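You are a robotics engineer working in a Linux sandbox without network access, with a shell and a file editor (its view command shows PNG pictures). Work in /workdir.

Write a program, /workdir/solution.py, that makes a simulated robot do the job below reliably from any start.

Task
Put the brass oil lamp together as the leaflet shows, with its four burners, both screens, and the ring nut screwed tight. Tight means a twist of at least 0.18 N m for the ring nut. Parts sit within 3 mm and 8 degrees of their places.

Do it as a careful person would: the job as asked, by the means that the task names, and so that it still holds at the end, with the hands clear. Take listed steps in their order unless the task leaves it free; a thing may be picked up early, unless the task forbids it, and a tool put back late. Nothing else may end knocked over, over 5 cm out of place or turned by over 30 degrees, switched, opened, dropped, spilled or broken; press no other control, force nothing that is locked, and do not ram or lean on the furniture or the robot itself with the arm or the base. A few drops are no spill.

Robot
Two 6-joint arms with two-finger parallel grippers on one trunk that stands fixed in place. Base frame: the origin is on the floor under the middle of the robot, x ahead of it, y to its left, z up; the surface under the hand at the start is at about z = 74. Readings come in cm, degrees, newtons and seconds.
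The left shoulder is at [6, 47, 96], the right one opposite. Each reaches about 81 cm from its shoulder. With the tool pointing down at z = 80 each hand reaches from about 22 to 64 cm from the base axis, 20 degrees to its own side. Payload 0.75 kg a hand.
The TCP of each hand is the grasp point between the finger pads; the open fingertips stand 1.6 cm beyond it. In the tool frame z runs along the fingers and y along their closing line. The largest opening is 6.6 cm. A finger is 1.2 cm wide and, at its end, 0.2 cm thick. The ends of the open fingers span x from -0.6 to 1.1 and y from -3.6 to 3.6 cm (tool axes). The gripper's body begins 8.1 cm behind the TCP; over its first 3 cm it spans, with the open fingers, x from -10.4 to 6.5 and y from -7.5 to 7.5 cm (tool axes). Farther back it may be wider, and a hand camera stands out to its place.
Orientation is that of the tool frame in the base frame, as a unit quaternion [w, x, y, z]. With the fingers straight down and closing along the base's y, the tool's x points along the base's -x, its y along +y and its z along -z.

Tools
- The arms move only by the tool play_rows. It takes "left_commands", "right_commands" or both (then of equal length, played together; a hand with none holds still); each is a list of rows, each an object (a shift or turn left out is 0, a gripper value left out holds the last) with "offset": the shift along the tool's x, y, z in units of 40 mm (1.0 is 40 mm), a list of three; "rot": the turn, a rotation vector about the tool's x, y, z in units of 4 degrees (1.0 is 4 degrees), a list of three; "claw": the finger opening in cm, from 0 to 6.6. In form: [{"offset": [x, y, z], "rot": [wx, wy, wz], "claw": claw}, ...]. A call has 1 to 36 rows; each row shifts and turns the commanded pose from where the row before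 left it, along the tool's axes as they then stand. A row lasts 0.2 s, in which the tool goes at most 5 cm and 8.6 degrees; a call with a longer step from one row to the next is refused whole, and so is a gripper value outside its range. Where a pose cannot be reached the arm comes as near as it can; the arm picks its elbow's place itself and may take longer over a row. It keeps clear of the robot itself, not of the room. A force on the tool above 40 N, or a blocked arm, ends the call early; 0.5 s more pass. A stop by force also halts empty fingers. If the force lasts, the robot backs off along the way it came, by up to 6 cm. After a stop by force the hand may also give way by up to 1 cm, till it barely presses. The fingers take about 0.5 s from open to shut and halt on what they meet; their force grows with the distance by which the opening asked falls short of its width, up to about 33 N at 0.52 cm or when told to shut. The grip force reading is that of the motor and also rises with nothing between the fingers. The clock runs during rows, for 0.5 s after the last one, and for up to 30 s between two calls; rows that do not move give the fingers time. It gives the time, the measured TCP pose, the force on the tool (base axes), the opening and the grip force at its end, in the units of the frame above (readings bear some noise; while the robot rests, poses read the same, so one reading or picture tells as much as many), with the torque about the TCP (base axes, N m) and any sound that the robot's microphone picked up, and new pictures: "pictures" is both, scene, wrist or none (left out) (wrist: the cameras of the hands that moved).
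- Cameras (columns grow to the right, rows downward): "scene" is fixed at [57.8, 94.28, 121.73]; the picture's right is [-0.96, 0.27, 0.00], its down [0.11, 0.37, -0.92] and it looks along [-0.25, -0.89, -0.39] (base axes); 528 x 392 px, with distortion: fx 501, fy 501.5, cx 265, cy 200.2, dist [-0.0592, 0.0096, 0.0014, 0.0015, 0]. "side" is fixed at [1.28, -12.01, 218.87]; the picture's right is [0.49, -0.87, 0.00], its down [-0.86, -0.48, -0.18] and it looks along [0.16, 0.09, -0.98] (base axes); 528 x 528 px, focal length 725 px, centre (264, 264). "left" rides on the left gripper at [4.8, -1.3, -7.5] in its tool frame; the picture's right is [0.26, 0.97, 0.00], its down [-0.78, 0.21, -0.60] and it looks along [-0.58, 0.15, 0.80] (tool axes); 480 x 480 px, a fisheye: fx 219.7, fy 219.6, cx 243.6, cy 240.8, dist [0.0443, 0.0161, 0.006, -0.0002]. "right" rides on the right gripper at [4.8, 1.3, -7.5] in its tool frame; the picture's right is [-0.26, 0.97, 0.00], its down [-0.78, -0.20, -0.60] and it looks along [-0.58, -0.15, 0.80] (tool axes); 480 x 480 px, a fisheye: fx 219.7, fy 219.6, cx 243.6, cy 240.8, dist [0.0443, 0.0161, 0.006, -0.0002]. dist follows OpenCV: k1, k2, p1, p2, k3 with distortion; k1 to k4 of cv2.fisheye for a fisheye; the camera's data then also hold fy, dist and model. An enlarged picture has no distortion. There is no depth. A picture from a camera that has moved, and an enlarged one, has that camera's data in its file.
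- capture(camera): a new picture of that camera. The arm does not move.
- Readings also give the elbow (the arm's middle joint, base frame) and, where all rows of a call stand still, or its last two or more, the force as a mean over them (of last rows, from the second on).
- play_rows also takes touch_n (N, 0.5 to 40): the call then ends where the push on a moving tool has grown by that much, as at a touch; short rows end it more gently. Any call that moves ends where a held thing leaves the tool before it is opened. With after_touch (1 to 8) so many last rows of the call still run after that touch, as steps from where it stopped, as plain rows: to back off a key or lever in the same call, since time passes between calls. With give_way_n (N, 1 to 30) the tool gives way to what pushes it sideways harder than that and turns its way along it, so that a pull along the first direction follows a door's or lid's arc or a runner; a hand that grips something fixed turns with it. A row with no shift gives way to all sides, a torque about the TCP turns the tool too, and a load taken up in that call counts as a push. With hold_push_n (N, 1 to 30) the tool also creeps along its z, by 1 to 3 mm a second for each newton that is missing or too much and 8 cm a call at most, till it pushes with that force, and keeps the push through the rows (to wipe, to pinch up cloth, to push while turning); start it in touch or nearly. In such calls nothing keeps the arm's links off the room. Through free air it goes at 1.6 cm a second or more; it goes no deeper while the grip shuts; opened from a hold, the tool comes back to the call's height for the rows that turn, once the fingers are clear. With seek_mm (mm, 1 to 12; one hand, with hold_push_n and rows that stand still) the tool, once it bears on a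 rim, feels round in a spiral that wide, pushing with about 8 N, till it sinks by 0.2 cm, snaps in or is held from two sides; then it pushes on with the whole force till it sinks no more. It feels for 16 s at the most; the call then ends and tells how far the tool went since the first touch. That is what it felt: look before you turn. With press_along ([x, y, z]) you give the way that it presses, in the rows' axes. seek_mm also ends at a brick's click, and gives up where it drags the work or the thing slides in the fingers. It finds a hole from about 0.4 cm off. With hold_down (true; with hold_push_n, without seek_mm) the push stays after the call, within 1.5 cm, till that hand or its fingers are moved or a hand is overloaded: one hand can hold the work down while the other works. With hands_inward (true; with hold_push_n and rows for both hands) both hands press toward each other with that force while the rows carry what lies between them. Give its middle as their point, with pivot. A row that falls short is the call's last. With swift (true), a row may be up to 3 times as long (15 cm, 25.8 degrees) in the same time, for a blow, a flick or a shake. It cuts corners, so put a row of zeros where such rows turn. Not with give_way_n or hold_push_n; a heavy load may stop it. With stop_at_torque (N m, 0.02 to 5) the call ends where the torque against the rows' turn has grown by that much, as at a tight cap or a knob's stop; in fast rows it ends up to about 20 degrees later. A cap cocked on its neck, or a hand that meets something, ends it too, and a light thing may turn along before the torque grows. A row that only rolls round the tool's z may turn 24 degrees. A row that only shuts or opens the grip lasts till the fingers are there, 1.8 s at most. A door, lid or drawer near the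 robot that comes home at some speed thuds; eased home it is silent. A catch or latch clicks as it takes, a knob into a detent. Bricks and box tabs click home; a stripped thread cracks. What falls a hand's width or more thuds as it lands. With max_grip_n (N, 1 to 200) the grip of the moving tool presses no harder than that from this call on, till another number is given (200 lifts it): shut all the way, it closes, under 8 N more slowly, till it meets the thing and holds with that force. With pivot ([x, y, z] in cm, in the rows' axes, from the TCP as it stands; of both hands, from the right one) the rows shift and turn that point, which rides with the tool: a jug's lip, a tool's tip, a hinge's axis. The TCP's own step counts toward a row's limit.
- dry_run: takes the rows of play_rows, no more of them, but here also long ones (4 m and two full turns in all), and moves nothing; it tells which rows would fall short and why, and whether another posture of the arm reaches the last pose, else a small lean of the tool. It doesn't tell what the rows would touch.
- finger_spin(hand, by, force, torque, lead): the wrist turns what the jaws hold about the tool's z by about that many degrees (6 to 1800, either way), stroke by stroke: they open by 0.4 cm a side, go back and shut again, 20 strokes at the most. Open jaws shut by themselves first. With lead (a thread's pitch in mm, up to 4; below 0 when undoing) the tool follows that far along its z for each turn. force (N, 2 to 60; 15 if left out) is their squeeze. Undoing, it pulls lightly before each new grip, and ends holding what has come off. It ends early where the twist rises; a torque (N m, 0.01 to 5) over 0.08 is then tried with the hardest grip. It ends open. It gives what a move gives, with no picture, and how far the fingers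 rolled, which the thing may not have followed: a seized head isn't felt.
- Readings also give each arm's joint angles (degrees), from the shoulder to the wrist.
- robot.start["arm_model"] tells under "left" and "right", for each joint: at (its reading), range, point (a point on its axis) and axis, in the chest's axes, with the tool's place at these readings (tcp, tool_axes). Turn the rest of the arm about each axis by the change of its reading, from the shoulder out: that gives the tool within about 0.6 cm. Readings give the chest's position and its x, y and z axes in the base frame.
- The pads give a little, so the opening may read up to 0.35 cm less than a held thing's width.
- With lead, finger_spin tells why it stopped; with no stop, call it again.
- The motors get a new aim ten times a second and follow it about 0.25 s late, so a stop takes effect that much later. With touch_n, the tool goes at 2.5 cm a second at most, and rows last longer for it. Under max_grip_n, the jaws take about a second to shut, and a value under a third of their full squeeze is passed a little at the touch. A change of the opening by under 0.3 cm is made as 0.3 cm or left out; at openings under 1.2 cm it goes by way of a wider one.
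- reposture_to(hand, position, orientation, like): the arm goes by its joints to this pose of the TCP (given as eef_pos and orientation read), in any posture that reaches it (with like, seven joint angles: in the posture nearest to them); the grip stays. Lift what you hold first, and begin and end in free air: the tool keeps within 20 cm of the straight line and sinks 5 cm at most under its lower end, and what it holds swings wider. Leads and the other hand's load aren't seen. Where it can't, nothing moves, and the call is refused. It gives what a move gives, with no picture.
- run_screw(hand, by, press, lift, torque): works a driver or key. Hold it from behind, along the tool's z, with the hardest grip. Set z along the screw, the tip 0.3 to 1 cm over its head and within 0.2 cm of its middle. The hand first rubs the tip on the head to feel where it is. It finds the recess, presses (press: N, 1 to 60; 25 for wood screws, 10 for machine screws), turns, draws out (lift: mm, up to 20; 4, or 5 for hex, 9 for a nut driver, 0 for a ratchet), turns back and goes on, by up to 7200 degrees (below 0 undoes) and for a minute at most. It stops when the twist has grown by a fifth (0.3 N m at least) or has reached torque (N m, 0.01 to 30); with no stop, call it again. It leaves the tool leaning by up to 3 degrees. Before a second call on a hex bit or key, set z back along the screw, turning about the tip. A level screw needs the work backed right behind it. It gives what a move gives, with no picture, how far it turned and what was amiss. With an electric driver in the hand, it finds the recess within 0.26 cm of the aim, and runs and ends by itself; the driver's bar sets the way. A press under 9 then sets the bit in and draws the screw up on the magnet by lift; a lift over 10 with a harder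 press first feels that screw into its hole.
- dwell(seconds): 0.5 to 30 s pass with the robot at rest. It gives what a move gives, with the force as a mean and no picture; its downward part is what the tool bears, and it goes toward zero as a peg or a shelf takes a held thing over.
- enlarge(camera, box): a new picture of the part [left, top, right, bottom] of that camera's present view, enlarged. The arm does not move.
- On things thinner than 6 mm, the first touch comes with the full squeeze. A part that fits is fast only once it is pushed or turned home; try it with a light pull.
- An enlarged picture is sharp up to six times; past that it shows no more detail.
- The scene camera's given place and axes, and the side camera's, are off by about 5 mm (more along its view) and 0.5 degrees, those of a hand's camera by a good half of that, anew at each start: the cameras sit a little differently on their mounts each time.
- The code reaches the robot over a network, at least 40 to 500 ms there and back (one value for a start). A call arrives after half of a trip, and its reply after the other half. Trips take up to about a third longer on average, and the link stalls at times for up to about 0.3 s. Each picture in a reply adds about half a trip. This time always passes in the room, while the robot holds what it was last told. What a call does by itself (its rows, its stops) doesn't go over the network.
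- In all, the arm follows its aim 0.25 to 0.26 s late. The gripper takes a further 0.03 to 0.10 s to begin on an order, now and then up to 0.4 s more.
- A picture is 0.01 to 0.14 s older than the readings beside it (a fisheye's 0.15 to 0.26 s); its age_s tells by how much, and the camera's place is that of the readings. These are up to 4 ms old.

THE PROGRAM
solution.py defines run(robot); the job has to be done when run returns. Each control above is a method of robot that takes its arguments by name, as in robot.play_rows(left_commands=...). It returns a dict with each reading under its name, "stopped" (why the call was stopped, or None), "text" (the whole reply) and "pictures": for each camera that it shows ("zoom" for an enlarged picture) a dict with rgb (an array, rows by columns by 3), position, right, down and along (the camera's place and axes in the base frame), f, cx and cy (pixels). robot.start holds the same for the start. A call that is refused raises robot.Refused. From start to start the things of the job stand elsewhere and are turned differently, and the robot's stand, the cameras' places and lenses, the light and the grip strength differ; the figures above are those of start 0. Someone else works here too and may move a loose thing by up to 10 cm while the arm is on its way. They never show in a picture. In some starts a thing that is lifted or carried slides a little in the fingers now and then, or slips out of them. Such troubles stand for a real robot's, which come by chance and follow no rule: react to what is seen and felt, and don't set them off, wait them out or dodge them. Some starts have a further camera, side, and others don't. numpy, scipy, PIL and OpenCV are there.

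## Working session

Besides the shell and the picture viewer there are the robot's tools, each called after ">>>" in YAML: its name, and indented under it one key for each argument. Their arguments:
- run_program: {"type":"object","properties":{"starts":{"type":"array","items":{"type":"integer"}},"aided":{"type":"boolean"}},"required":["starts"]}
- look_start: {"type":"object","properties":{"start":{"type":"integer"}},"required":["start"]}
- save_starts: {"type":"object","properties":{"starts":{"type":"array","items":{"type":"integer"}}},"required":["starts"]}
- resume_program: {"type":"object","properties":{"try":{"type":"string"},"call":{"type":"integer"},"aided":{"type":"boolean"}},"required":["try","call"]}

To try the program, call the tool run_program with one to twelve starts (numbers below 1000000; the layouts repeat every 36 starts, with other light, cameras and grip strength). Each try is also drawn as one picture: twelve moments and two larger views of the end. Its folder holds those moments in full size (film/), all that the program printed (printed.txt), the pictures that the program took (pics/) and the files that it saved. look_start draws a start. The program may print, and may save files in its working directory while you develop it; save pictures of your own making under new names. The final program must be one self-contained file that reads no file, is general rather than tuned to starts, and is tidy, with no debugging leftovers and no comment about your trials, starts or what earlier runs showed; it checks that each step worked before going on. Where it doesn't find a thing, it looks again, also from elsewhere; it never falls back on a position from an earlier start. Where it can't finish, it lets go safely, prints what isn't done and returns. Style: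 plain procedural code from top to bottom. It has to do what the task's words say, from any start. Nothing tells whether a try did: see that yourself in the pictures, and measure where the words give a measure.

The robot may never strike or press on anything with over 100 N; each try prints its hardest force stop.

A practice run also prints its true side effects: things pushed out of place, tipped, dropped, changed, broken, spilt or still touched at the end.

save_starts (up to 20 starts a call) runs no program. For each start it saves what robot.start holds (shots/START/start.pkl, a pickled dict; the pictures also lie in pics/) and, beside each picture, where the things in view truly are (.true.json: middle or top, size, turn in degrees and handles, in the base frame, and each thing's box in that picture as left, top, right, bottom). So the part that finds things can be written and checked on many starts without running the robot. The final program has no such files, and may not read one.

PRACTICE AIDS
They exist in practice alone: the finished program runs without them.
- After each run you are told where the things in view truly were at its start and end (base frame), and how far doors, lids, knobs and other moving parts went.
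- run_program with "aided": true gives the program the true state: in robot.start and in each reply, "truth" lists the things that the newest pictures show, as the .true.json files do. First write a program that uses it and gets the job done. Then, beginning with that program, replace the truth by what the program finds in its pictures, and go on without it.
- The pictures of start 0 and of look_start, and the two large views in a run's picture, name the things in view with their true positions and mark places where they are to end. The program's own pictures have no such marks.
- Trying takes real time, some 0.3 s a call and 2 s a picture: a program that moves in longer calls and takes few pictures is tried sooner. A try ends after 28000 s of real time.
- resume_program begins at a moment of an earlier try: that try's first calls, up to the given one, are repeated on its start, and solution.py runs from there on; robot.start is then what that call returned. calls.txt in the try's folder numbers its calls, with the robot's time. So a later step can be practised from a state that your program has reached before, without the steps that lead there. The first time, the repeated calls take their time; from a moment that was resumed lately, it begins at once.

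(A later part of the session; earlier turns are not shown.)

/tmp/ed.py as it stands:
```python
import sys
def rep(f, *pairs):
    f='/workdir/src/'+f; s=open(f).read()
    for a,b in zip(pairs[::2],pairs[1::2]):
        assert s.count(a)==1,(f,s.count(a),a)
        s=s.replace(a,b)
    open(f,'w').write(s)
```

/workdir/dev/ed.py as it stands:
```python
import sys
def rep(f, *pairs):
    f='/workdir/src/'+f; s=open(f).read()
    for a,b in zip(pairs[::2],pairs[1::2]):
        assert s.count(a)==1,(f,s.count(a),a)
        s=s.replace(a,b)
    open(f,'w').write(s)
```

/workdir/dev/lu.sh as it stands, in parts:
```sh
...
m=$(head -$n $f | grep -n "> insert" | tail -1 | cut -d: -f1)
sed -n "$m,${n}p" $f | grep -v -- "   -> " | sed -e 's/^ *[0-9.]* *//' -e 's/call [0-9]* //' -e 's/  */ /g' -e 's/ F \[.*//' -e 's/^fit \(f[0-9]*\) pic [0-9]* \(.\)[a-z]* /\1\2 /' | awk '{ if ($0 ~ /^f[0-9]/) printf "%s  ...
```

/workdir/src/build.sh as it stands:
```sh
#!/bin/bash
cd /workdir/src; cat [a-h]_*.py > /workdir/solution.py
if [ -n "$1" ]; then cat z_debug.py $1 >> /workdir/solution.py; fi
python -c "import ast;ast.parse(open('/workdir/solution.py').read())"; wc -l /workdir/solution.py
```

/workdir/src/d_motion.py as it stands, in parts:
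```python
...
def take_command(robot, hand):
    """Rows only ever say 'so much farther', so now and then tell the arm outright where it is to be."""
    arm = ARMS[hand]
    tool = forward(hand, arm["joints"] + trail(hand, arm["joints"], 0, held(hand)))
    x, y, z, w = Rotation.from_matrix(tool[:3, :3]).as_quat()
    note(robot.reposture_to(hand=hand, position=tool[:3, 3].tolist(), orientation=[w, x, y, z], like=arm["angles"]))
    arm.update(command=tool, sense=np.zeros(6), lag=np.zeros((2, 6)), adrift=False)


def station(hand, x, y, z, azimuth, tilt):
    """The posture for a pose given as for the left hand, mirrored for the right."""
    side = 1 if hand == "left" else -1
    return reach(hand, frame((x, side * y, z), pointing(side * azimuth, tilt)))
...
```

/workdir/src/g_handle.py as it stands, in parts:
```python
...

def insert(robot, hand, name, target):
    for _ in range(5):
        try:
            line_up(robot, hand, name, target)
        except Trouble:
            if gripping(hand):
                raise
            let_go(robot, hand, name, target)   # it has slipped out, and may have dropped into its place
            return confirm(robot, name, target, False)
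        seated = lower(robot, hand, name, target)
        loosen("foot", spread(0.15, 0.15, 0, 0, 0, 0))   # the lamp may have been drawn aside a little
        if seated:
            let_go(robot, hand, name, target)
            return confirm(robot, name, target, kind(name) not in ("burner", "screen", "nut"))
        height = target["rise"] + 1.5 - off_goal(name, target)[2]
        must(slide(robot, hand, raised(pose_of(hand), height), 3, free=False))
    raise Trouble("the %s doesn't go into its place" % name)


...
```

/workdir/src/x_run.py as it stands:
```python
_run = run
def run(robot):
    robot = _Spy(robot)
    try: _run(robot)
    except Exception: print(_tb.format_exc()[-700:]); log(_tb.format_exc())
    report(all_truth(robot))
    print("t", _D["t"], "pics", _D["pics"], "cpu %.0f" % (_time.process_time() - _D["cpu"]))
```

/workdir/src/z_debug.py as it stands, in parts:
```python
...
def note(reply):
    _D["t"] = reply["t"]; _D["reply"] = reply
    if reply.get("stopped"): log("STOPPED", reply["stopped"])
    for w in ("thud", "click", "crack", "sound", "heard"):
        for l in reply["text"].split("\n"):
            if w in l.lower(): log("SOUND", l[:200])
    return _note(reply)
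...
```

```bash
cd /workdir/dev; python - <<'E'
from ed import rep
rep('d_motion.py',
'''    note(robot.reposture_to(hand=hand, position=tool[:3, 3].tolist(), orientation=[w, x, y, z], like=arm["angles"]))
    arm.update(command=tool, sense=np.zeros(6), lag=np.zeros((2, 6)), adrift=False)
''','''    arm.update(command=tool, sense=np.zeros(6), lag=np.zeros((2, 6)), adrift=False)
    try:
        note(robot.reposture_to(hand=hand, position=tool[:3, 3].tolist(), orientation=[w, x, y, z], like=arm["angles"]))
    except robot.Refused:   # too near the robot itself; where the arm stands then has to do for its command
        arm["adrift"] = True
''')
E
cd ../src; ./build.sh x_run.py; cd ../runs/028_start15; n=$(grep -n "> insert.*screen 1" log.txt | head -1 | cut -d: -f1); sed -n "$n,\$p" log.txt | grep -v "   -> " | sed -e 's/^ *[0-9.]* *//' -e 's/call [0-9]* //' -e 's/  */ /g' -e 's/ F \[.*//' -e 's/^fit \(f[0-9]*\) pic \([0-9]*\) \(.\)[a-z]* /\1 p\2\3 /' | awk '{ if ($0 ~ /^f[0-9]/) printf "%s | ", $0; else print }' | cut -c1-250 | head -60
```

```text
2100 /workdir/solution.py
> insert right screen 1
> watch left False
move left [35.67 12.87 98.45] az -45 tilt 40 miss [-0.05 0.07 -0.07] 0.3
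> check_lamp left
f670 p389l font: e0.67 f0.99 s0.7 n134 | f671 p390l nut: e0.78 f0.93 s0.7 n237 | f672 p391l foot: e0.66 f0.94 s1.3 n59 | f673 p392l screen 1: e0.78 f0.90 s1.3 n290 | f674 p393r screen 1: e0.74 f0.91 s0.5 n151 | f675 p392l bracket: e0.71 f0.81 s2.2 n2
move right [44.12 2.87 98.51] az 58 tilt 25 miss [0.04 0.17 0.35] 0.6
f677 p394l screen 1: e0.79 f0.95 s1.8 n273 | f678 p395r screen 1: e0.72 f0.92 s0.6 n162 | f679 p394l bracket: e0.70 f0.82 s1.5 n244 | f680 p395r bracket: e0.75 f0.99 s0.7 n358 | compare screen 1 0.036
move right [44.12 2.78 97.79] az 59 tilt 25 miss [0.04 0.07 0.3 ] 0.5
f681 p396l screen 1: e0.79 f0.94 s1.1 n163 | f682 p397r screen 1: e0.71 f0.94 s0.8 n172 | f683 p396l bracket: e0.70 f0.82 s0.9 n258 | f684 p397r bracket: e0.75 f1.00 s0.8 n352 | compare screen 1 0.032
move right [44.15 2.78 97.56] az 59 tilt 25 miss [0.07 0.08 0.48] 0.5
f685 p398l screen 1: e0.78 f0.91 s0.8 n170 | f686 p399r screen 1: e0.72 f0.92 s0.7 n173 | f687 p398l bracket: e0.69 f0.82 s0.7 n267 | f688 p399r bracket: e0.76 f1.00 s0.6 n349 | compare screen 1 0.031
off screen 1 [0.11 0.07 1.93] [ 0.2 -0.45 0.32]
move right [44.16 2.72 97.99] az 59 tilt 25 miss [ 0.07 0. -0.14] 0.2
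f689 p400l screen 1: e0.79 f0.94 s0.8 n158 | f690 p401r screen 1: e0.72 f0.92 s0.8 n172 | f691 p400l bracket: e0.70 f0.81 s0.6 n252 | f692 p401r bracket: e0.76 f1.00 s0.9 n352 | compare screen 1 0.032
move right [44.14 2.72 97.74] az 59 tilt 25 miss [0.05 0. 0.26] 0.2
f693 p402l screen 1: e0.78 f0.94 s1.1 n163 | f694 p403r screen 1: e0.72 f0.91 s0.6 n175 | f695 p402l bracket: e0.69 f0.81 s0.9 n268 | f696 p403r bracket: e0.77 f1.00 s1.1 n347 | compare screen 1 0.031
move right [44.12 2.76 97.11] az 59 tilt 25 miss [0.03 0.05 0.02] 0.2
f697 p404l screen 1: e0.77 f0.93 s0.5 n187 | f698 p405r screen 1: e0.71 f0.94 s0.5 n183 | f699 p404l bracket: e0.66 f0.80 s0.5 n127 | f700 p405r bracket: e0.76 f0.99 s0.8 n345 | compare screen 1 0.029
off screen 1 [0.03 0.03 1.48] [ 0.08 0.12 -0.05]
> lower right screen 1
move right [44.21 2.83 96.82] az 59 tilt 26 miss [0.12 0.1 0.68] 1.0
f701 p406l screen 1: e0.74 f0.94 s0.8 n194 | f702 p407r screen 1: e0.71 f0.93 s0.6 n189 | f703 p406l bracket: e0.65 f0.78 s0.6 n114 | f704 p407r bracket: e0.78 f0.99 s0.4 n178 | compare screen 1 0.029
off screen 1 [0.18 0.18 1.17] [ 0.67 -0.66 0.22]
move right [44.31 2.97 96.75] az 58 tilt 27 miss [0.22 0.25 1.11] 1.8
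f705 p408l screen 1: e0.75 f0.93 s0.8 n205 | f706 p409r screen 1: e0.71 f0.93 s0.7 n186 | f707 p408l bracket: e0.64 f0.78 s0.7 n112 | f708 p409r bracket: e0.77 f0.99 s0.7 n181 | compare screen 1 0.028
off screen 1 [0.34 0.38 1.15] [ 1.16 -1.18 -0. ]
off screen 1 [0.34 0.38 1.15] [ 1.16 -1.18 -0. ]
move right [44.29 2.98 98.1 ] az 58 tilt 26 miss [-0.02 -0. -0.12] 0.5
> watch left False
move left [35.65 12.71 98.42] az -45 tilt 40 miss [-0.07 -0.07 -0.05] 0.1
> check_lamp left
f709 p410l font: e0.67 f0.99 s0.5 n141 | f710 p411l nut: e0.78 f0.93 s0.5 n245 | f711 p412l foot: e0.69 f0.99 s0.9 n44 | f712 p413l screen 1: e0.80 f0.95 s0.6 n160 | f713 p414r screen 1: e0.71 f0.91 s0.6 n159 | f714 p413l bracket: e0.70 f0.81 s1.1 n2
move right [44.03 2.75 98.04] az 58 tilt 25 miss [-0.04 0.05 -0.08] 0.4
f716 p415l screen 1: e0.79 f0.93 s0.8 n154 | f717 p416r screen 1: e0.70 f0.92 s0.4 n174 | f718 p415l bracket: e0.70 f0.81 s0.5 n254 | f719 p416r bracket: e0.75 f1.00 s0.4 n350 | compare screen 1 0.033
move right [44.15 2.81 97.59] az 59 tilt 25 miss [0.07 0.1 0.1 ] 0.2
f720 p417l screen 1: e0.79 f0.91 s0.8 n176 | f721 p418r screen 1: e0.72 f0.94 s0.5 n174 | f722 p417l bracket: e0.69 f0.82 s0.9 n271 | f723 p418r bracket: e0.76 f0.99 s0.7 n348 | compare screen 1 0.031
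move right [44.11 2.76 97.23] az 59 tilt 26 miss [0.03 0.06 0.14] 0.4
f724 p419l screen 1: e0.78 f0.93 s1.1 n188 | f725 p420r screen 1: e0.72 f0.94 s0.6 n179 | f726 p419l bracket: e0.70 f0.82 s0.4 n277 | f727 p420r bracket: e0.76 f0.99 s0.5 n348 | compare screen 1 0.030
off screen 1 [0.08 0.09 1.58] [ 0.35 -0.2 -0.13]
move right [44.13 2.6 98.08] az 59 tilt 25 miss [ 0.06 -0.1 -0.06] 0.3
f728 p421l screen 1: e0.80 f0.93 s1.0 n154 | f729 p422r screen 1: e0.73 f0.93 s0.7 n172 | f730 p421l bracket: e0.70 f0.82 s0.7 n252 | f731 p422r bracket: e0.76 f1.00 s1.2 n349 | compare screen 1 0.033
move right [44.21 2.75 97.53] az 59 tilt 25 miss [0.13 0.04 0.05] 0.2
f732 p423l screen 1: e0.78 f0.92 s1.4 n179 | f733 p424r screen 1: e0.71 f0.94 s0.7 n174 | f734 p423l bracket: e0.70 f0.83 s0.7 n270 | f735 p424r bracket: e0.76 f1.00 s4.9 n336 BAD | f736 p424r bracket: e0.76 f0.99 s1.0 n336 | compare screen 1 0.076
move right [44.07 2.69 96.76] az 58 tilt 25 miss [-0.04 -0.08 -0.42] 0.5
f737 p425l screen 1: e0.74 f0.92 s1.4 n179 | f738 p426r screen 1: e0.73 f0.93 s0.6 n178 | f739 p425l bracket: e0.66 f0.76 s3.0 n100 | f740 p426r bracket: e0.77 f0.99 s2.8 n176 | compare screen 1 0.033
off screen 1 [-0. -0.05 1.23] [-0.41 -0.04 0.02]
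> lower right screen 1
move right [44.13 2.8 96.8 ] az 58 tilt 25 miss [0.05 0.09 0.64] 0.4
f741 p427l screen 1: e0.78 f0.92 s0.4 n181 | f742 p428r screen 1: e0.71 f0.94 s0.7 n185 | f743 p427l bracket: e0.65 f0.76 s0.8 n116 | f744 p428r bracket: e0.77 f0.99 s0.6 n162 | compare screen 1 0.030
off screen 1 [0.06 0.11 1.16] [ 0.42 -0.28 -0.14]
move right [44.24 2.92 96.75] az 58 tilt 26 miss [0.14 0.2 1.11] 1.5
f745 p429l screen 1: e0.76 f0.92 s0.7 n191 | f746 p430r screen 1: e0.72 f0.94 s0.7 n184 | f747 p429l bracket: e0.66 f0.77 s0.5 n116 | f748 p430r bracket: e0.77 f0.99 s0.6 n177 | compare screen 1 0.029
off screen 1 [0.21 0.31 1.15] [ 1.2 -0.75 -0.22]
off screen 1 [0.21 0.31 1.15] [ 1.2 -0.75 -0.22]
move right [44.19 2.86 98.16] az 59 tilt 26 miss [-0.06 -0.05 -0.06] 0.2
> watch left False
move left [35.73 12.77 98.43] az -45 tilt 40 miss [ 0.01 0.05 -0.05] 0.4
> check_lamp left
f749 p431l font: e0.67 f0.99 s0.7 n139 | f750 p432l nut: e0.79 f0.92 s0.9 n236 | f751 p433l foot: e0.70 f0.99 s1.4 n45 | f752 p434l screen 1: e0.79 f0.95 s0.9 n164 | f753 p435r screen 1: e0.72 f0.93 s0.6 n162 | f754 p434l bracket: e0.71 f0.83 s1.0 n2
move right [44.12 2.67 98.16] az 58 tilt 24 miss [ 0.06 -0.05 0.06] 0.3
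```

```bash
cd /workdir/dev; python - <<'E'
from ed import rep
rep('g_handle.py','''def insert(robot, hand, name, target):
    for _ in range(5):''','''def insert(robot, hand, name, target):
    for _ in range(7):''')
E
cd ../src; ./build.sh x_run.py
```

```text
2100 /workdir/solution.py
```

>>> run_program:
  starts: [17,18,19,20,21,22,23,24]
  aided: true

```text
start 17: the program ran to its end; ended at 1234 s after 879 calls; force stops 0; side effects: none; picture: runs/031_start17/film.png
truly, at the start (base frame, cm): lamp foot middle [40.7, -2.9, 84.5], turned 80.0 degrees; baluster stem middle [46.0, 23.0, 76.2], turned -146.0 degrees; drip dish middle [31.7, 24.4, 75.2], turned 79.0 degrees; oil font middle [49.8, 12.7, 76.1], turned -95.0 degrees; wick burner middle [52.8, -14.2, 75.6], turned -122.0 degrees; wick burner middle [38.6, -36.6, 75.6], turned -8.0 degrees; wick burner middle [38.9, -12.9, 75.6], turned -86.0 degrees; wick burner middle [53.1, -24.2, 75.6], turned -70.0 degrees; copper lid middle [61.7, 25.1, 74.9], turned -92.0 degrees; screen bracket middle [55.7, -38.0, 74.7], turned -112.0 degrees; ball spacer middle [31.3, -34.1, 75.4], turned 119.0 degrees; green screen middle [43.5, -21.5, 78.2], turned -90.0 degrees; green screen middle [43.5, -27.5, 78.2], turned -90.0 degrees; ring nut middle [33.1, -50.3, 74.9], turned 86.0 degrees; burner holder middle [37.8, -24.2, 74.8], turned -90.0 degrees; leaflet middle [76.2, -6.9, 87.3], turned -88.0 degrees
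truly, at the end (base frame, cm): lamp foot middle [33.2, 5.3, 84.5], turned 82.0 degrees; baluster stem middle [33.2, 5.3, 78.8], turned -147.0 degrees; drip dish middle [33.1, 5.3, 82.3], turned -58.0 degrees; oil font middle [33.1, 5.4, 85.6], turned -106.0 degrees; wick burner middle [27.7, 2.4, 87.1], turned -71.0 degrees; wick burner middle [38.5, 8.4, 87.1], turned 6.0 degrees; wick burner middle [36.1, 0.0, 87.1], turned -71.0 degrees; wick burner middle [30.1, 10.9, 87.1], turned -99.0 degrees; copper lid middle [33.2, 5.4, 88.6], turned -114.0 degrees; screen bracket middle [33.2, 5.3, 90.2], turned 165.0 degrees; ball spacer middle [33.1, 5.4, 92.3], turned 119.0 degrees; green screen middle [40.5, 3.4, 93.4], turned -15.0 degrees; green screen middle [25.8, 7.4, 93.4], turned -15.0 degrees; ring nut middle [33.1, 5.4, 96.7], turned 140.0 degrees; burner holder middle [37.7, -24.3, 74.8], turned -90.0 degrees
the arm was stopped: stopped in row 8 (left hand): the held thing left the tool; the commanded pose is now the measured one
the lamp is put together
t 1233.2 pics 474 cpu 219

start 18: the program ran to its end; ended at 1156 s after 818 calls; force stops 0; side effects: none; picture: runs/031_start18/film.png
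truly, at the start (base frame, cm): lamp foot middle [27.1, -4.3, 84.5], turned 57.0 degrees; baluster stem middle [46.6, 9.5, 76.2], turned -52.0 degrees; drip dish middle [30.0, 36.7, 75.2], turned 176.0 degrees; oil font middle [35.7, 12.8, 76.1], turned 111.0 degrees; wick burner middle [38.3, -13.9, 75.6], turned 7.0 degrees; wick burner middle [52.1, -21.1, 75.6], turned 32.0 degrees; wick burner middle [50.7, -4.2, 75.6], turned 155.0 degrees; wick burner middle [31.4, -30.6, 75.6], turned -164.0 degrees; copper lid middle [48.6, 26.9, 74.9], turned -93.0 degrees; screen bracket middle [45.6, -24.4, 74.7], turned -84.0 degrees; ball spacer middle [30.7, -43.3, 75.4], turned 83.0 degrees; green screen middle [37.2, -19.6, 78.2], turned -91.0 degrees; green screen middle [37.1, -25.6, 78.2], turned -91.0 degrees; ring nut middle [38.4, -42.7, 74.9], turned 33.0 degrees; burner holder middle [31.4, -22.3, 74.8], turned -91.0 degrees; leaflet middle [68.5, -16.9, 87.3], turned -87.0 degrees
truly, at the end (base frame, cm): lamp foot middle [27.1, -4.4, 84.5], turned 57.0 degrees; baluster stem middle [27.1, -4.4, 78.8], turned -83.0 degrees; drip dish middle [27.1, -4.4, 82.3], turned -4.0 degrees; oil font middle [27.1, -4.4, 85.6], turned 90.0 degrees; wick burner middle [22.7, -0.1, 87.1], turned -38.0 degrees; wick burner middle [31.4, -8.9, 87.1], turned 61.0 degrees; wick burner middle [22.6, -8.8, 87.1], turned 169.0 degrees; wick burner middle [31.4, -0.1, 87.1], turned -119.0 degrees; copper lid middle [27.1, -4.4, 88.6], turned -123.0 degrees; screen bracket middle [27.1, -4.4, 90.2], turned 180.0 degrees; ball spacer middle [27.1, -4.4, 92.3], turned 157.0 degrees; green screen middle [19.7, -4.4, 93.4], turned 0.0 degrees; green screen middle [34.4, -4.4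, 93.4], turned 0.0 degrees; ring nut middle [27.0, -4.3, 96.7], turned 138.0 degrees; burner holder middle [31.4, -22.3, 74.8], turned -91.0 degrees
the lamp is put together
t 1155.9 pics 444 cpu 200

start 19: the program ran to its end; ended at 1382 s after 819 calls; force stops 0; side effects: none; picture: runs/031_start19/film.png
truly, at the start (base frame, cm): lamp foot middle [40.6, 7.7, 84.5], turned 23.0 degrees; baluster stem middle [29.6, 20.0, 76.2], turned -74.0 degrees; drip dish middle [38.0, 41.6, 75.2], turned 6.0 degrees; oil font middle [48.8, 23.3, 76.1], turned 1.0 degrees; wick burner middle [37.2, 21.3, 75.6], turned 175.0 degrees; wick burner middle [52.9, -15.3, 75.6], turned -104.0 degrees; wick burner middle [58.5, -16.7, 75.6], turned -100.0 degrees; wick burner middle [45.1, -24.0, 75.6], turned -56.0 degrees; copper lid middle [52.7, 47.4, 74.9], turned -55.0 degrees; screen bracket middle [52.2, 0.0, 74.7], turned 85.0 degrees; ball spacer middle [38.3, -23.1, 75.4], turned -75.0 degrees; green screen middle [42.6, -5.9, 78.2], turned -90.0 degrees; green screen middle [42.7, -11.9, 78.2], turned -90.0 degrees; ring nut middle [27.7, -32.4, 74.9], turned -111.0 degrees; burner holder middle [36.9, -8.7, 74.8], turned -90.0 degrees
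truly, at the end (base frame, cm): lamp foot middle [35.6, 7.7, 84.5], turned -1.0 degrees; baluster stem middle [35.6, 7.7, 78.8], turned -60.0 degrees; drip dish middle [35.5, 7.7, 82.3], turned 19.0 degrees; oil font middle [35.6, 7.7, 85.6], turned -1.0 degrees; wick burner middle [31.3, 12.2, 87.1], turned 167.0 degrees; wick burner middle [39.9, 3.3, 87.1], turned -90.0 degrees; wick burner middle [31.2, 3.4, 87.1], turned -70.0 degrees; wick burner middle [40.1, 12.0, 87.1], turned -72.0 degrees; copper lid middle [35.6, 7.7, 88.6], turned -116.0 degrees; screen bracket middle [35.6, 7.7, 90.2], turned 180.0 degrees; ball spacer middle [35.6, 7.7, 92.3], turned -91.0 degrees; green screen middle [43.1, 7.7, 93.4], turned 0.0 degrees; green screen middle [28.1, 7.8, 93.4], turned 0.0 degrees; ring nut middle [35.5, 7.7, 96.7], turned 168.0 degrees
the lamp is put together
t 1380.9 pics 441 cpu 259

start 20: the program ran to its end; ended at 1494 s after 956 calls; force stops 0; side effects: none; picture: runs/031_start20/film.png
truly, at the start (base frame, cm): lamp foot middle [42.0, 5.8, 84.5], turned 88.0 degrees; baluster stem middle [34.2, 17.6, 76.2], turned -159.0 degrees; drip dish middle [35.1, 41.1, 75.2], turned -172.0 degrees; oil font middle [49.9, 24.0, 76.1], turned 176.0 degrees; wick burner middle [55.8, 0.6, 75.6], turned -19.0 degrees; wick burner middle [58.1, -23.3, 75.6], turned -43.0 degrees; wick burner middle [27.9, 11.3, 75.6], turned -145.0 degrees; wick burner middle [29.1, -2.4, 75.6], turned -30.0 degrees; copper lid middle [63.1, 40.4, 74.9], turned -87.0 degrees; screen bracket middle [59.5, 12.2, 74.7], turned -93.0 degrees; ball spacer middle [32.7, 4.3, 75.4], turned 85.0 degrees; green screen middle [43.4, -10.6, 78.2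], turned -98.0 degrees; green screen middle [42.5, -16.5, 78.2], turned -98.0 degrees; ring nut middle [47.9, -29.5, 74.9], turned 3.0 degrees; burner holder middle [37.3, -12.5, 74.8], turned -98.0 degrees
truly, at the end (base frame, cm): lamp foot middle [39.7, 8.0, 84.5], turned 93.0 degrees; baluster stem middle [39.7, 8.0, 78.8], turned 19.0 degrees; drip dish middle [39.7, 7.9, 82.3], turned -159.0 degrees; oil font middle [39.7, 7.9, 85.6], turned 146.0 degrees; wick burner middle [33.6, 6.7, 87.1], turned -22.0 degrees; wick burner middle [40.9, 1.9, 87.1], turned -2.0 degrees; wick burner middle [45.8, 9.1, 87.1], turned 136.0 degrees; wick burner middle [38.5, 14.0, 87.1], turned -18.0 degrees; copper lid middle [39.7, 8.0, 88.6], turned -134.0 degrees; screen bracket middle [39.7, 8.0, 90.2], turned -34.0 degrees; ball spacer middle [39.7, 7.9, 92.3], turned 37.0 degrees; green screen middle [33.6, 12.1, 93.4], turned -34.0 degrees; green screen middle [45.9, 3.7, 93.4], turned -34.0 degrees; ring nut middle [39.6, 8.0, 96.7], turned 141.0 degrees; burner holder middle [37.3, -12.5, 74.8], turned -99.0 degrees
the font is not between the fingers
the lamp is put together
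t 1493.0 pics 513 cpu 306

start 21: the program ran to its end; ended at 1568 s after 899 calls; force stops 0; side effects: none; picture: runs/031_start21/film.png
truly, at the start (base frame, cm): lamp foot middle [54.6, 4.6, 84.5], turned -165.0 degrees; baluster stem middle [35.7, 0.8, 76.2], turned -138.0 degrees; drip dish middle [39.5, 30.1, 75.2], turned -144.0 degrees; oil font middle [57.9, 19.8, 76.1], turned 87.0 degrees; wick burner middle [39.4, 15.7, 75.6], turned -78.0 degrees; wick burner middle [30.2, -8.7, 75.6], turned 123.0 degrees; wick burner middle [60.3, -8.8, 75.6], turned 123.0 degrees; wick burner middle [35.3, -8.1, 75.6], turned 159.0 degrees; copper lid middle [66.0, 31.4, 74.9], turned -113.0 degrees; screen bracket middle [57.3, -25.2, 74.7], turned -92.0 degrees; ball spacer middle [29.1, -14.0, 75.4], turned 173.0 degrees; green screen middle [49.5, -23.9, 78.2], turned -121.0 degrees; green screen middle [46.4, -29.1, 78.2], turned -121.0 degrees; ring nut middle [42.6, -6.3, 74.9], turned 0.0 degrees; burner holder middle [43.1, -23.4, 74.8], turned -121.0 degrees
truly, at the end (base frame, cm): lamp foot middle [33.6, 5.3, 84.5], turned -171.0 degrees; baluster stem middle [33.6, 5.3, 78.8], turned 101.0 degrees; drip dish middle [33.6, 5.3, 82.3], turned 49.0 degrees; oil font middle [33.6, 5.3, 85.6], turned 72.0 degrees; wick burner middle [30.9, 10.8, 87.1], turned -51.0 degrees; wick burner middle [39.1, 8.0, 87.1], turned 70.0 degrees; wick burner middle [28.1, 2.5, 87.1], turned 149.0 degrees; wick burner middle [36.4, -0.2, 87.1], turned 151.0 degrees; copper lid middle [33.6, 5.3, 88.6], turned -160.0 degrees; screen bracket middle [33.6, 5.3, 90.2], turned 162.0 degrees; ball spacer middle [33.6, 5.3, 92.3], turned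 172.0 degrees; green screen middle [26.5, 7.6, 93.4], turned -18.0 degrees; green screen middle [40.6, 3.0, 93.4], turned -18.0 degrees; ring nut middle [33.5, 5.3, 96.7], turned 170.0 degrees; burner holder middle [43.1, -23.4, 74.8], turned -122.0 degrees
the lamp is put together
t 1566.2 pics 486 cpu 233

start 22: the program ran to its end; ended at 1074 s after 832 calls; force stops 0; side effects: none; picture: runs/031_start22/film.png
truly, at the start (base frame, cm): lamp foot middle [36.8, 2.6, 84.5], turned -175.0 degrees; baluster stem middle [31.6, 15.8, 76.2], turned 148.0 degrees; drip dish middle [36.9, 37.8, 75.2], turned 5.0 degrees; oil font middle [51.1, 11.3, 76.1], turned 0.0 degrees; wick burner middle [30.6, -24.9, 75.6], turned 43.0 degrees; wick burner middle [38.4, -24.1, 75.6], turned -85.0 degrees; wick burner middle [26.2, -31.2, 75.6], turned 141.0 degrees; wick burner middle [38.6, 12.8, 75.6], turned 132.0 degrees; copper lid middle [53.2, 41.7, 74.9], turned -60.0 degrees; screen bracket middle [57.9, -4.4, 74.7], turned -73.0 degrees; ball spacer middle [42.6, -30.5, 75.4], turned -163.0 degrees; green screen middle [44.2, -9.1, 78.2], turned -80.0 degrees; green screen middle [45.3, -15.0, 78.2], turned -80.0 degrees; ring nut middle [55.8, -26.5, 74.9], turned -73.0 degrees; burner holder middle [39.1, -12.9, 74.8], turned -80.0 degrees
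truly, at the end (base frame, cm): lamp foot middle [30.2, 3.3, 84.5], turned -175.0 degrees; baluster stem middle [30.2, 3.4, 78.8], turned 132.0 degrees; drip dish middle [30.2, 3.3, 82.3], turned -104.0 degrees; oil font middle [30.2, 3.3, 85.6], turned -29.0 degrees; wick burner middle [24.2, 1.6, 87.1], turned 44.0 degrees; wick burner middle [31.8, -2.6, 87.1], turned -39.0 degrees; wick burner middle [36.1, 5.0, 87.1], turned 129.0 degrees; wick burner middle [28.5, 9.2, 87.1], turned 162.0 degrees; copper lid middle [30.2, 3.3, 88.6], turned -119.0 degrees; screen bracket middle [30.2, 3.3, 90.2], turned -29.0 degrees; ball spacer middle [30.2, 3.3, 92.3], turned -119.0 degrees; green screen middle [36.8, -0.3, 93.4], turned -29.0 degrees; green screen middle [23.6, 6.9, 93.4], turned -29.0 degrees; ring nut middle [30.1, 3.3, 96.7], turned 175.0 degrees; burner holder middle [39.1, -12.9, 74.8], turned -80.0 degrees
the lamp is put together
t 1073.6 pics 451 cpu 192

start 23: the program ran to its end; ended at 1395 s after 830 calls; force stops 0; side effects: none; picture: runs/031_start23/film.png
truly, at the start (base frame, cm): lamp foot middle [30.3, 4.6, 84.5], turned -10.0 degrees; baluster stem middle [41.6, 4.3, 76.2], turned 40.0 degrees; drip dish middle [35.5, 29.1, 75.2], turned 38.0 degrees; oil font middle [55.4, 25.5, 76.1], turned 92.0 degrees; wick burner middle [43.5, -35.4, 75.6], turned -38.0 degrees; wick burner middle [52.1, -18.0, 75.6], turned 152.0 degrees; wick burner middle [53.4, -12.8, 75.6], turned -113.0 degrees; wick burner middle [45.2, -4.2, 75.6], turned -91.0 degrees; copper lid middle [54.0, 36.2, 74.9], turned -80.0 degrees; screen bracket middle [52.8, -33.1, 74.7], turned 82.0 degrees; ball spacer middle [30.5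, -9.6, 75.4], turned -8.0 degrees; green screen middle [43.8, -18.1, 78.2], turned -90.0 degrees; green screen middle [43.7, -24.4, 78.2], turned -90.0 degrees; ring nut middle [45.7, -12.4, 74.9], turned -15.0 degrees; burner holder middle [38.0, -21.1, 74.8], turned -90.0 degrees; leaflet middle [71.2, -11.2, 87.3], turned -89.0 degrees
truly, at the end (base frame, cm): lamp foot middle [30.2, 4.7, 84.5], turned -11.0 degrees; baluster stem middle [30.3, 4.6, 78.8], turned 9.0 degrees; drip dish middle [30.2, 4.7, 82.3], turned 52.0 degrees; oil font middle [30.3, 4.7, 85.6], turned 45.0 degrees; wick burner middle [36.5, 4.7, 87.1], turned -9.0 degrees; wick burner middle [30.3, 10.9, 87.1], turned 65.0 degrees; wick burner middle [24.1, 4.7, 87.1], turned -116.0 degrees; wick burner middle [30.3, -1.5, 87.1], turned -60.0 degrees; copper lid middle [30.2, 4.7, 88.6], turned -126.0 degrees; screen bracket middle [30.3, 4.7, 90.2], turned 136.0 degrees; ball spacer middle [30.3, 4.7, 92.3], turned 52.0 degrees; green screen middle [24.9, 10.0, 93.4], turned -44.0 degrees; green screen middle [35.6, -0.5, 93.4], turned -44.0 degrees; ring nut middle [30.2, 4.7, 96.7], turned -173.0 degrees; burner holder middle [38.0, -21.0, 74.8], turned -90.0 degrees
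the lamp is put together
t 1393.7 pics 458 cpu 224

start 24: the program ran to its end; ended at 1480 s after 810 calls; force stops 0; side effects: none; picture: runs/031_start24/film.png
truly, at the start (base frame, cm): lamp foot middle [36.4, -2.1, 84.5], turned 104.0 degrees; baluster stem middle [35.1, 9.6, 76.2], turned 129.0 degrees; drip dish middle [35.5, 35.7, 75.2], turned 10.0 degrees; oil font middle [63.3, 31.5, 76.1], turned -97.0 degrees; wick burner middle [56.4, 4.2, 75.6], turned 148.0 degrees; wick burner middle [58.1, -3.2, 75.6], turned 101.0 degrees; wick burner middle [39.7, -29.0, 75.6], turned -32.0 degrees; wick burner middle [34.6, -35.9, 75.6], turned 17.0 degrees; copper lid middle [50.3, 37.2, 74.9], turned -119.0 degrees; screen bracket middle [51.3, -1.0, 74.7], turned 86.0 degrees; ball spacer middle [26.8, -30.9, 75.4], turned -58.0 degrees; green screen middle [45.5, -14.2, 78.2], turned -89.0 degrees; green screen middle [45.6, -20.2, 78.2], turned -89.0 degrees; ring nut middle [46.0, -44.6, 74.9], turned 110.0 degrees; burner holder middle [39.8, -17.0, 74.8], turned -89.0 degrees
truly, at the end (base frame, cm): lamp foot middle [31.8, -2.7, 84.5], turned 105.0 degrees; baluster stem middle [31.9, -2.7, 78.8], turned 143.0 degrees; drip dish middle [31.8, -2.6, 82.3], turned 21.0 degrees; oil font middle [31.9, -2.7, 85.6], turned -136.0 degrees; wick burner middle [32.0, 3.5, 87.1], turned 118.0 degrees; wick burner middle [31.8, -8.9, 87.1], turned 129.0 degrees; wick burner middle [25.7, -2.6, 87.1], turned -32.0 degrees; wick burner middle [38.0, -2.8, 87.1], turned 90.0 degrees; copper lid middle [31.9, -2.7, 88.6], turned -162.0 degrees; screen bracket middle [31.9, -2.7, 90.2], turned 134.0 degrees; ball spacer middle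 [31.8, -2.7, 92.3], turned -13.0 degrees; green screen middle [26.6, 2.7, 93.4], turned -46.0 degrees; green screen middle [37.1, -8.0, 93.4], turned -46.0 degrees; ring nut middle [31.8, -2.6, 96.7], turned 109.0 degrees; burner holder middle [39.8, -17.0, 74.8], turned -89.0 degrees
the lamp is put together
t 1478.2 pics 426 cpu 191
```

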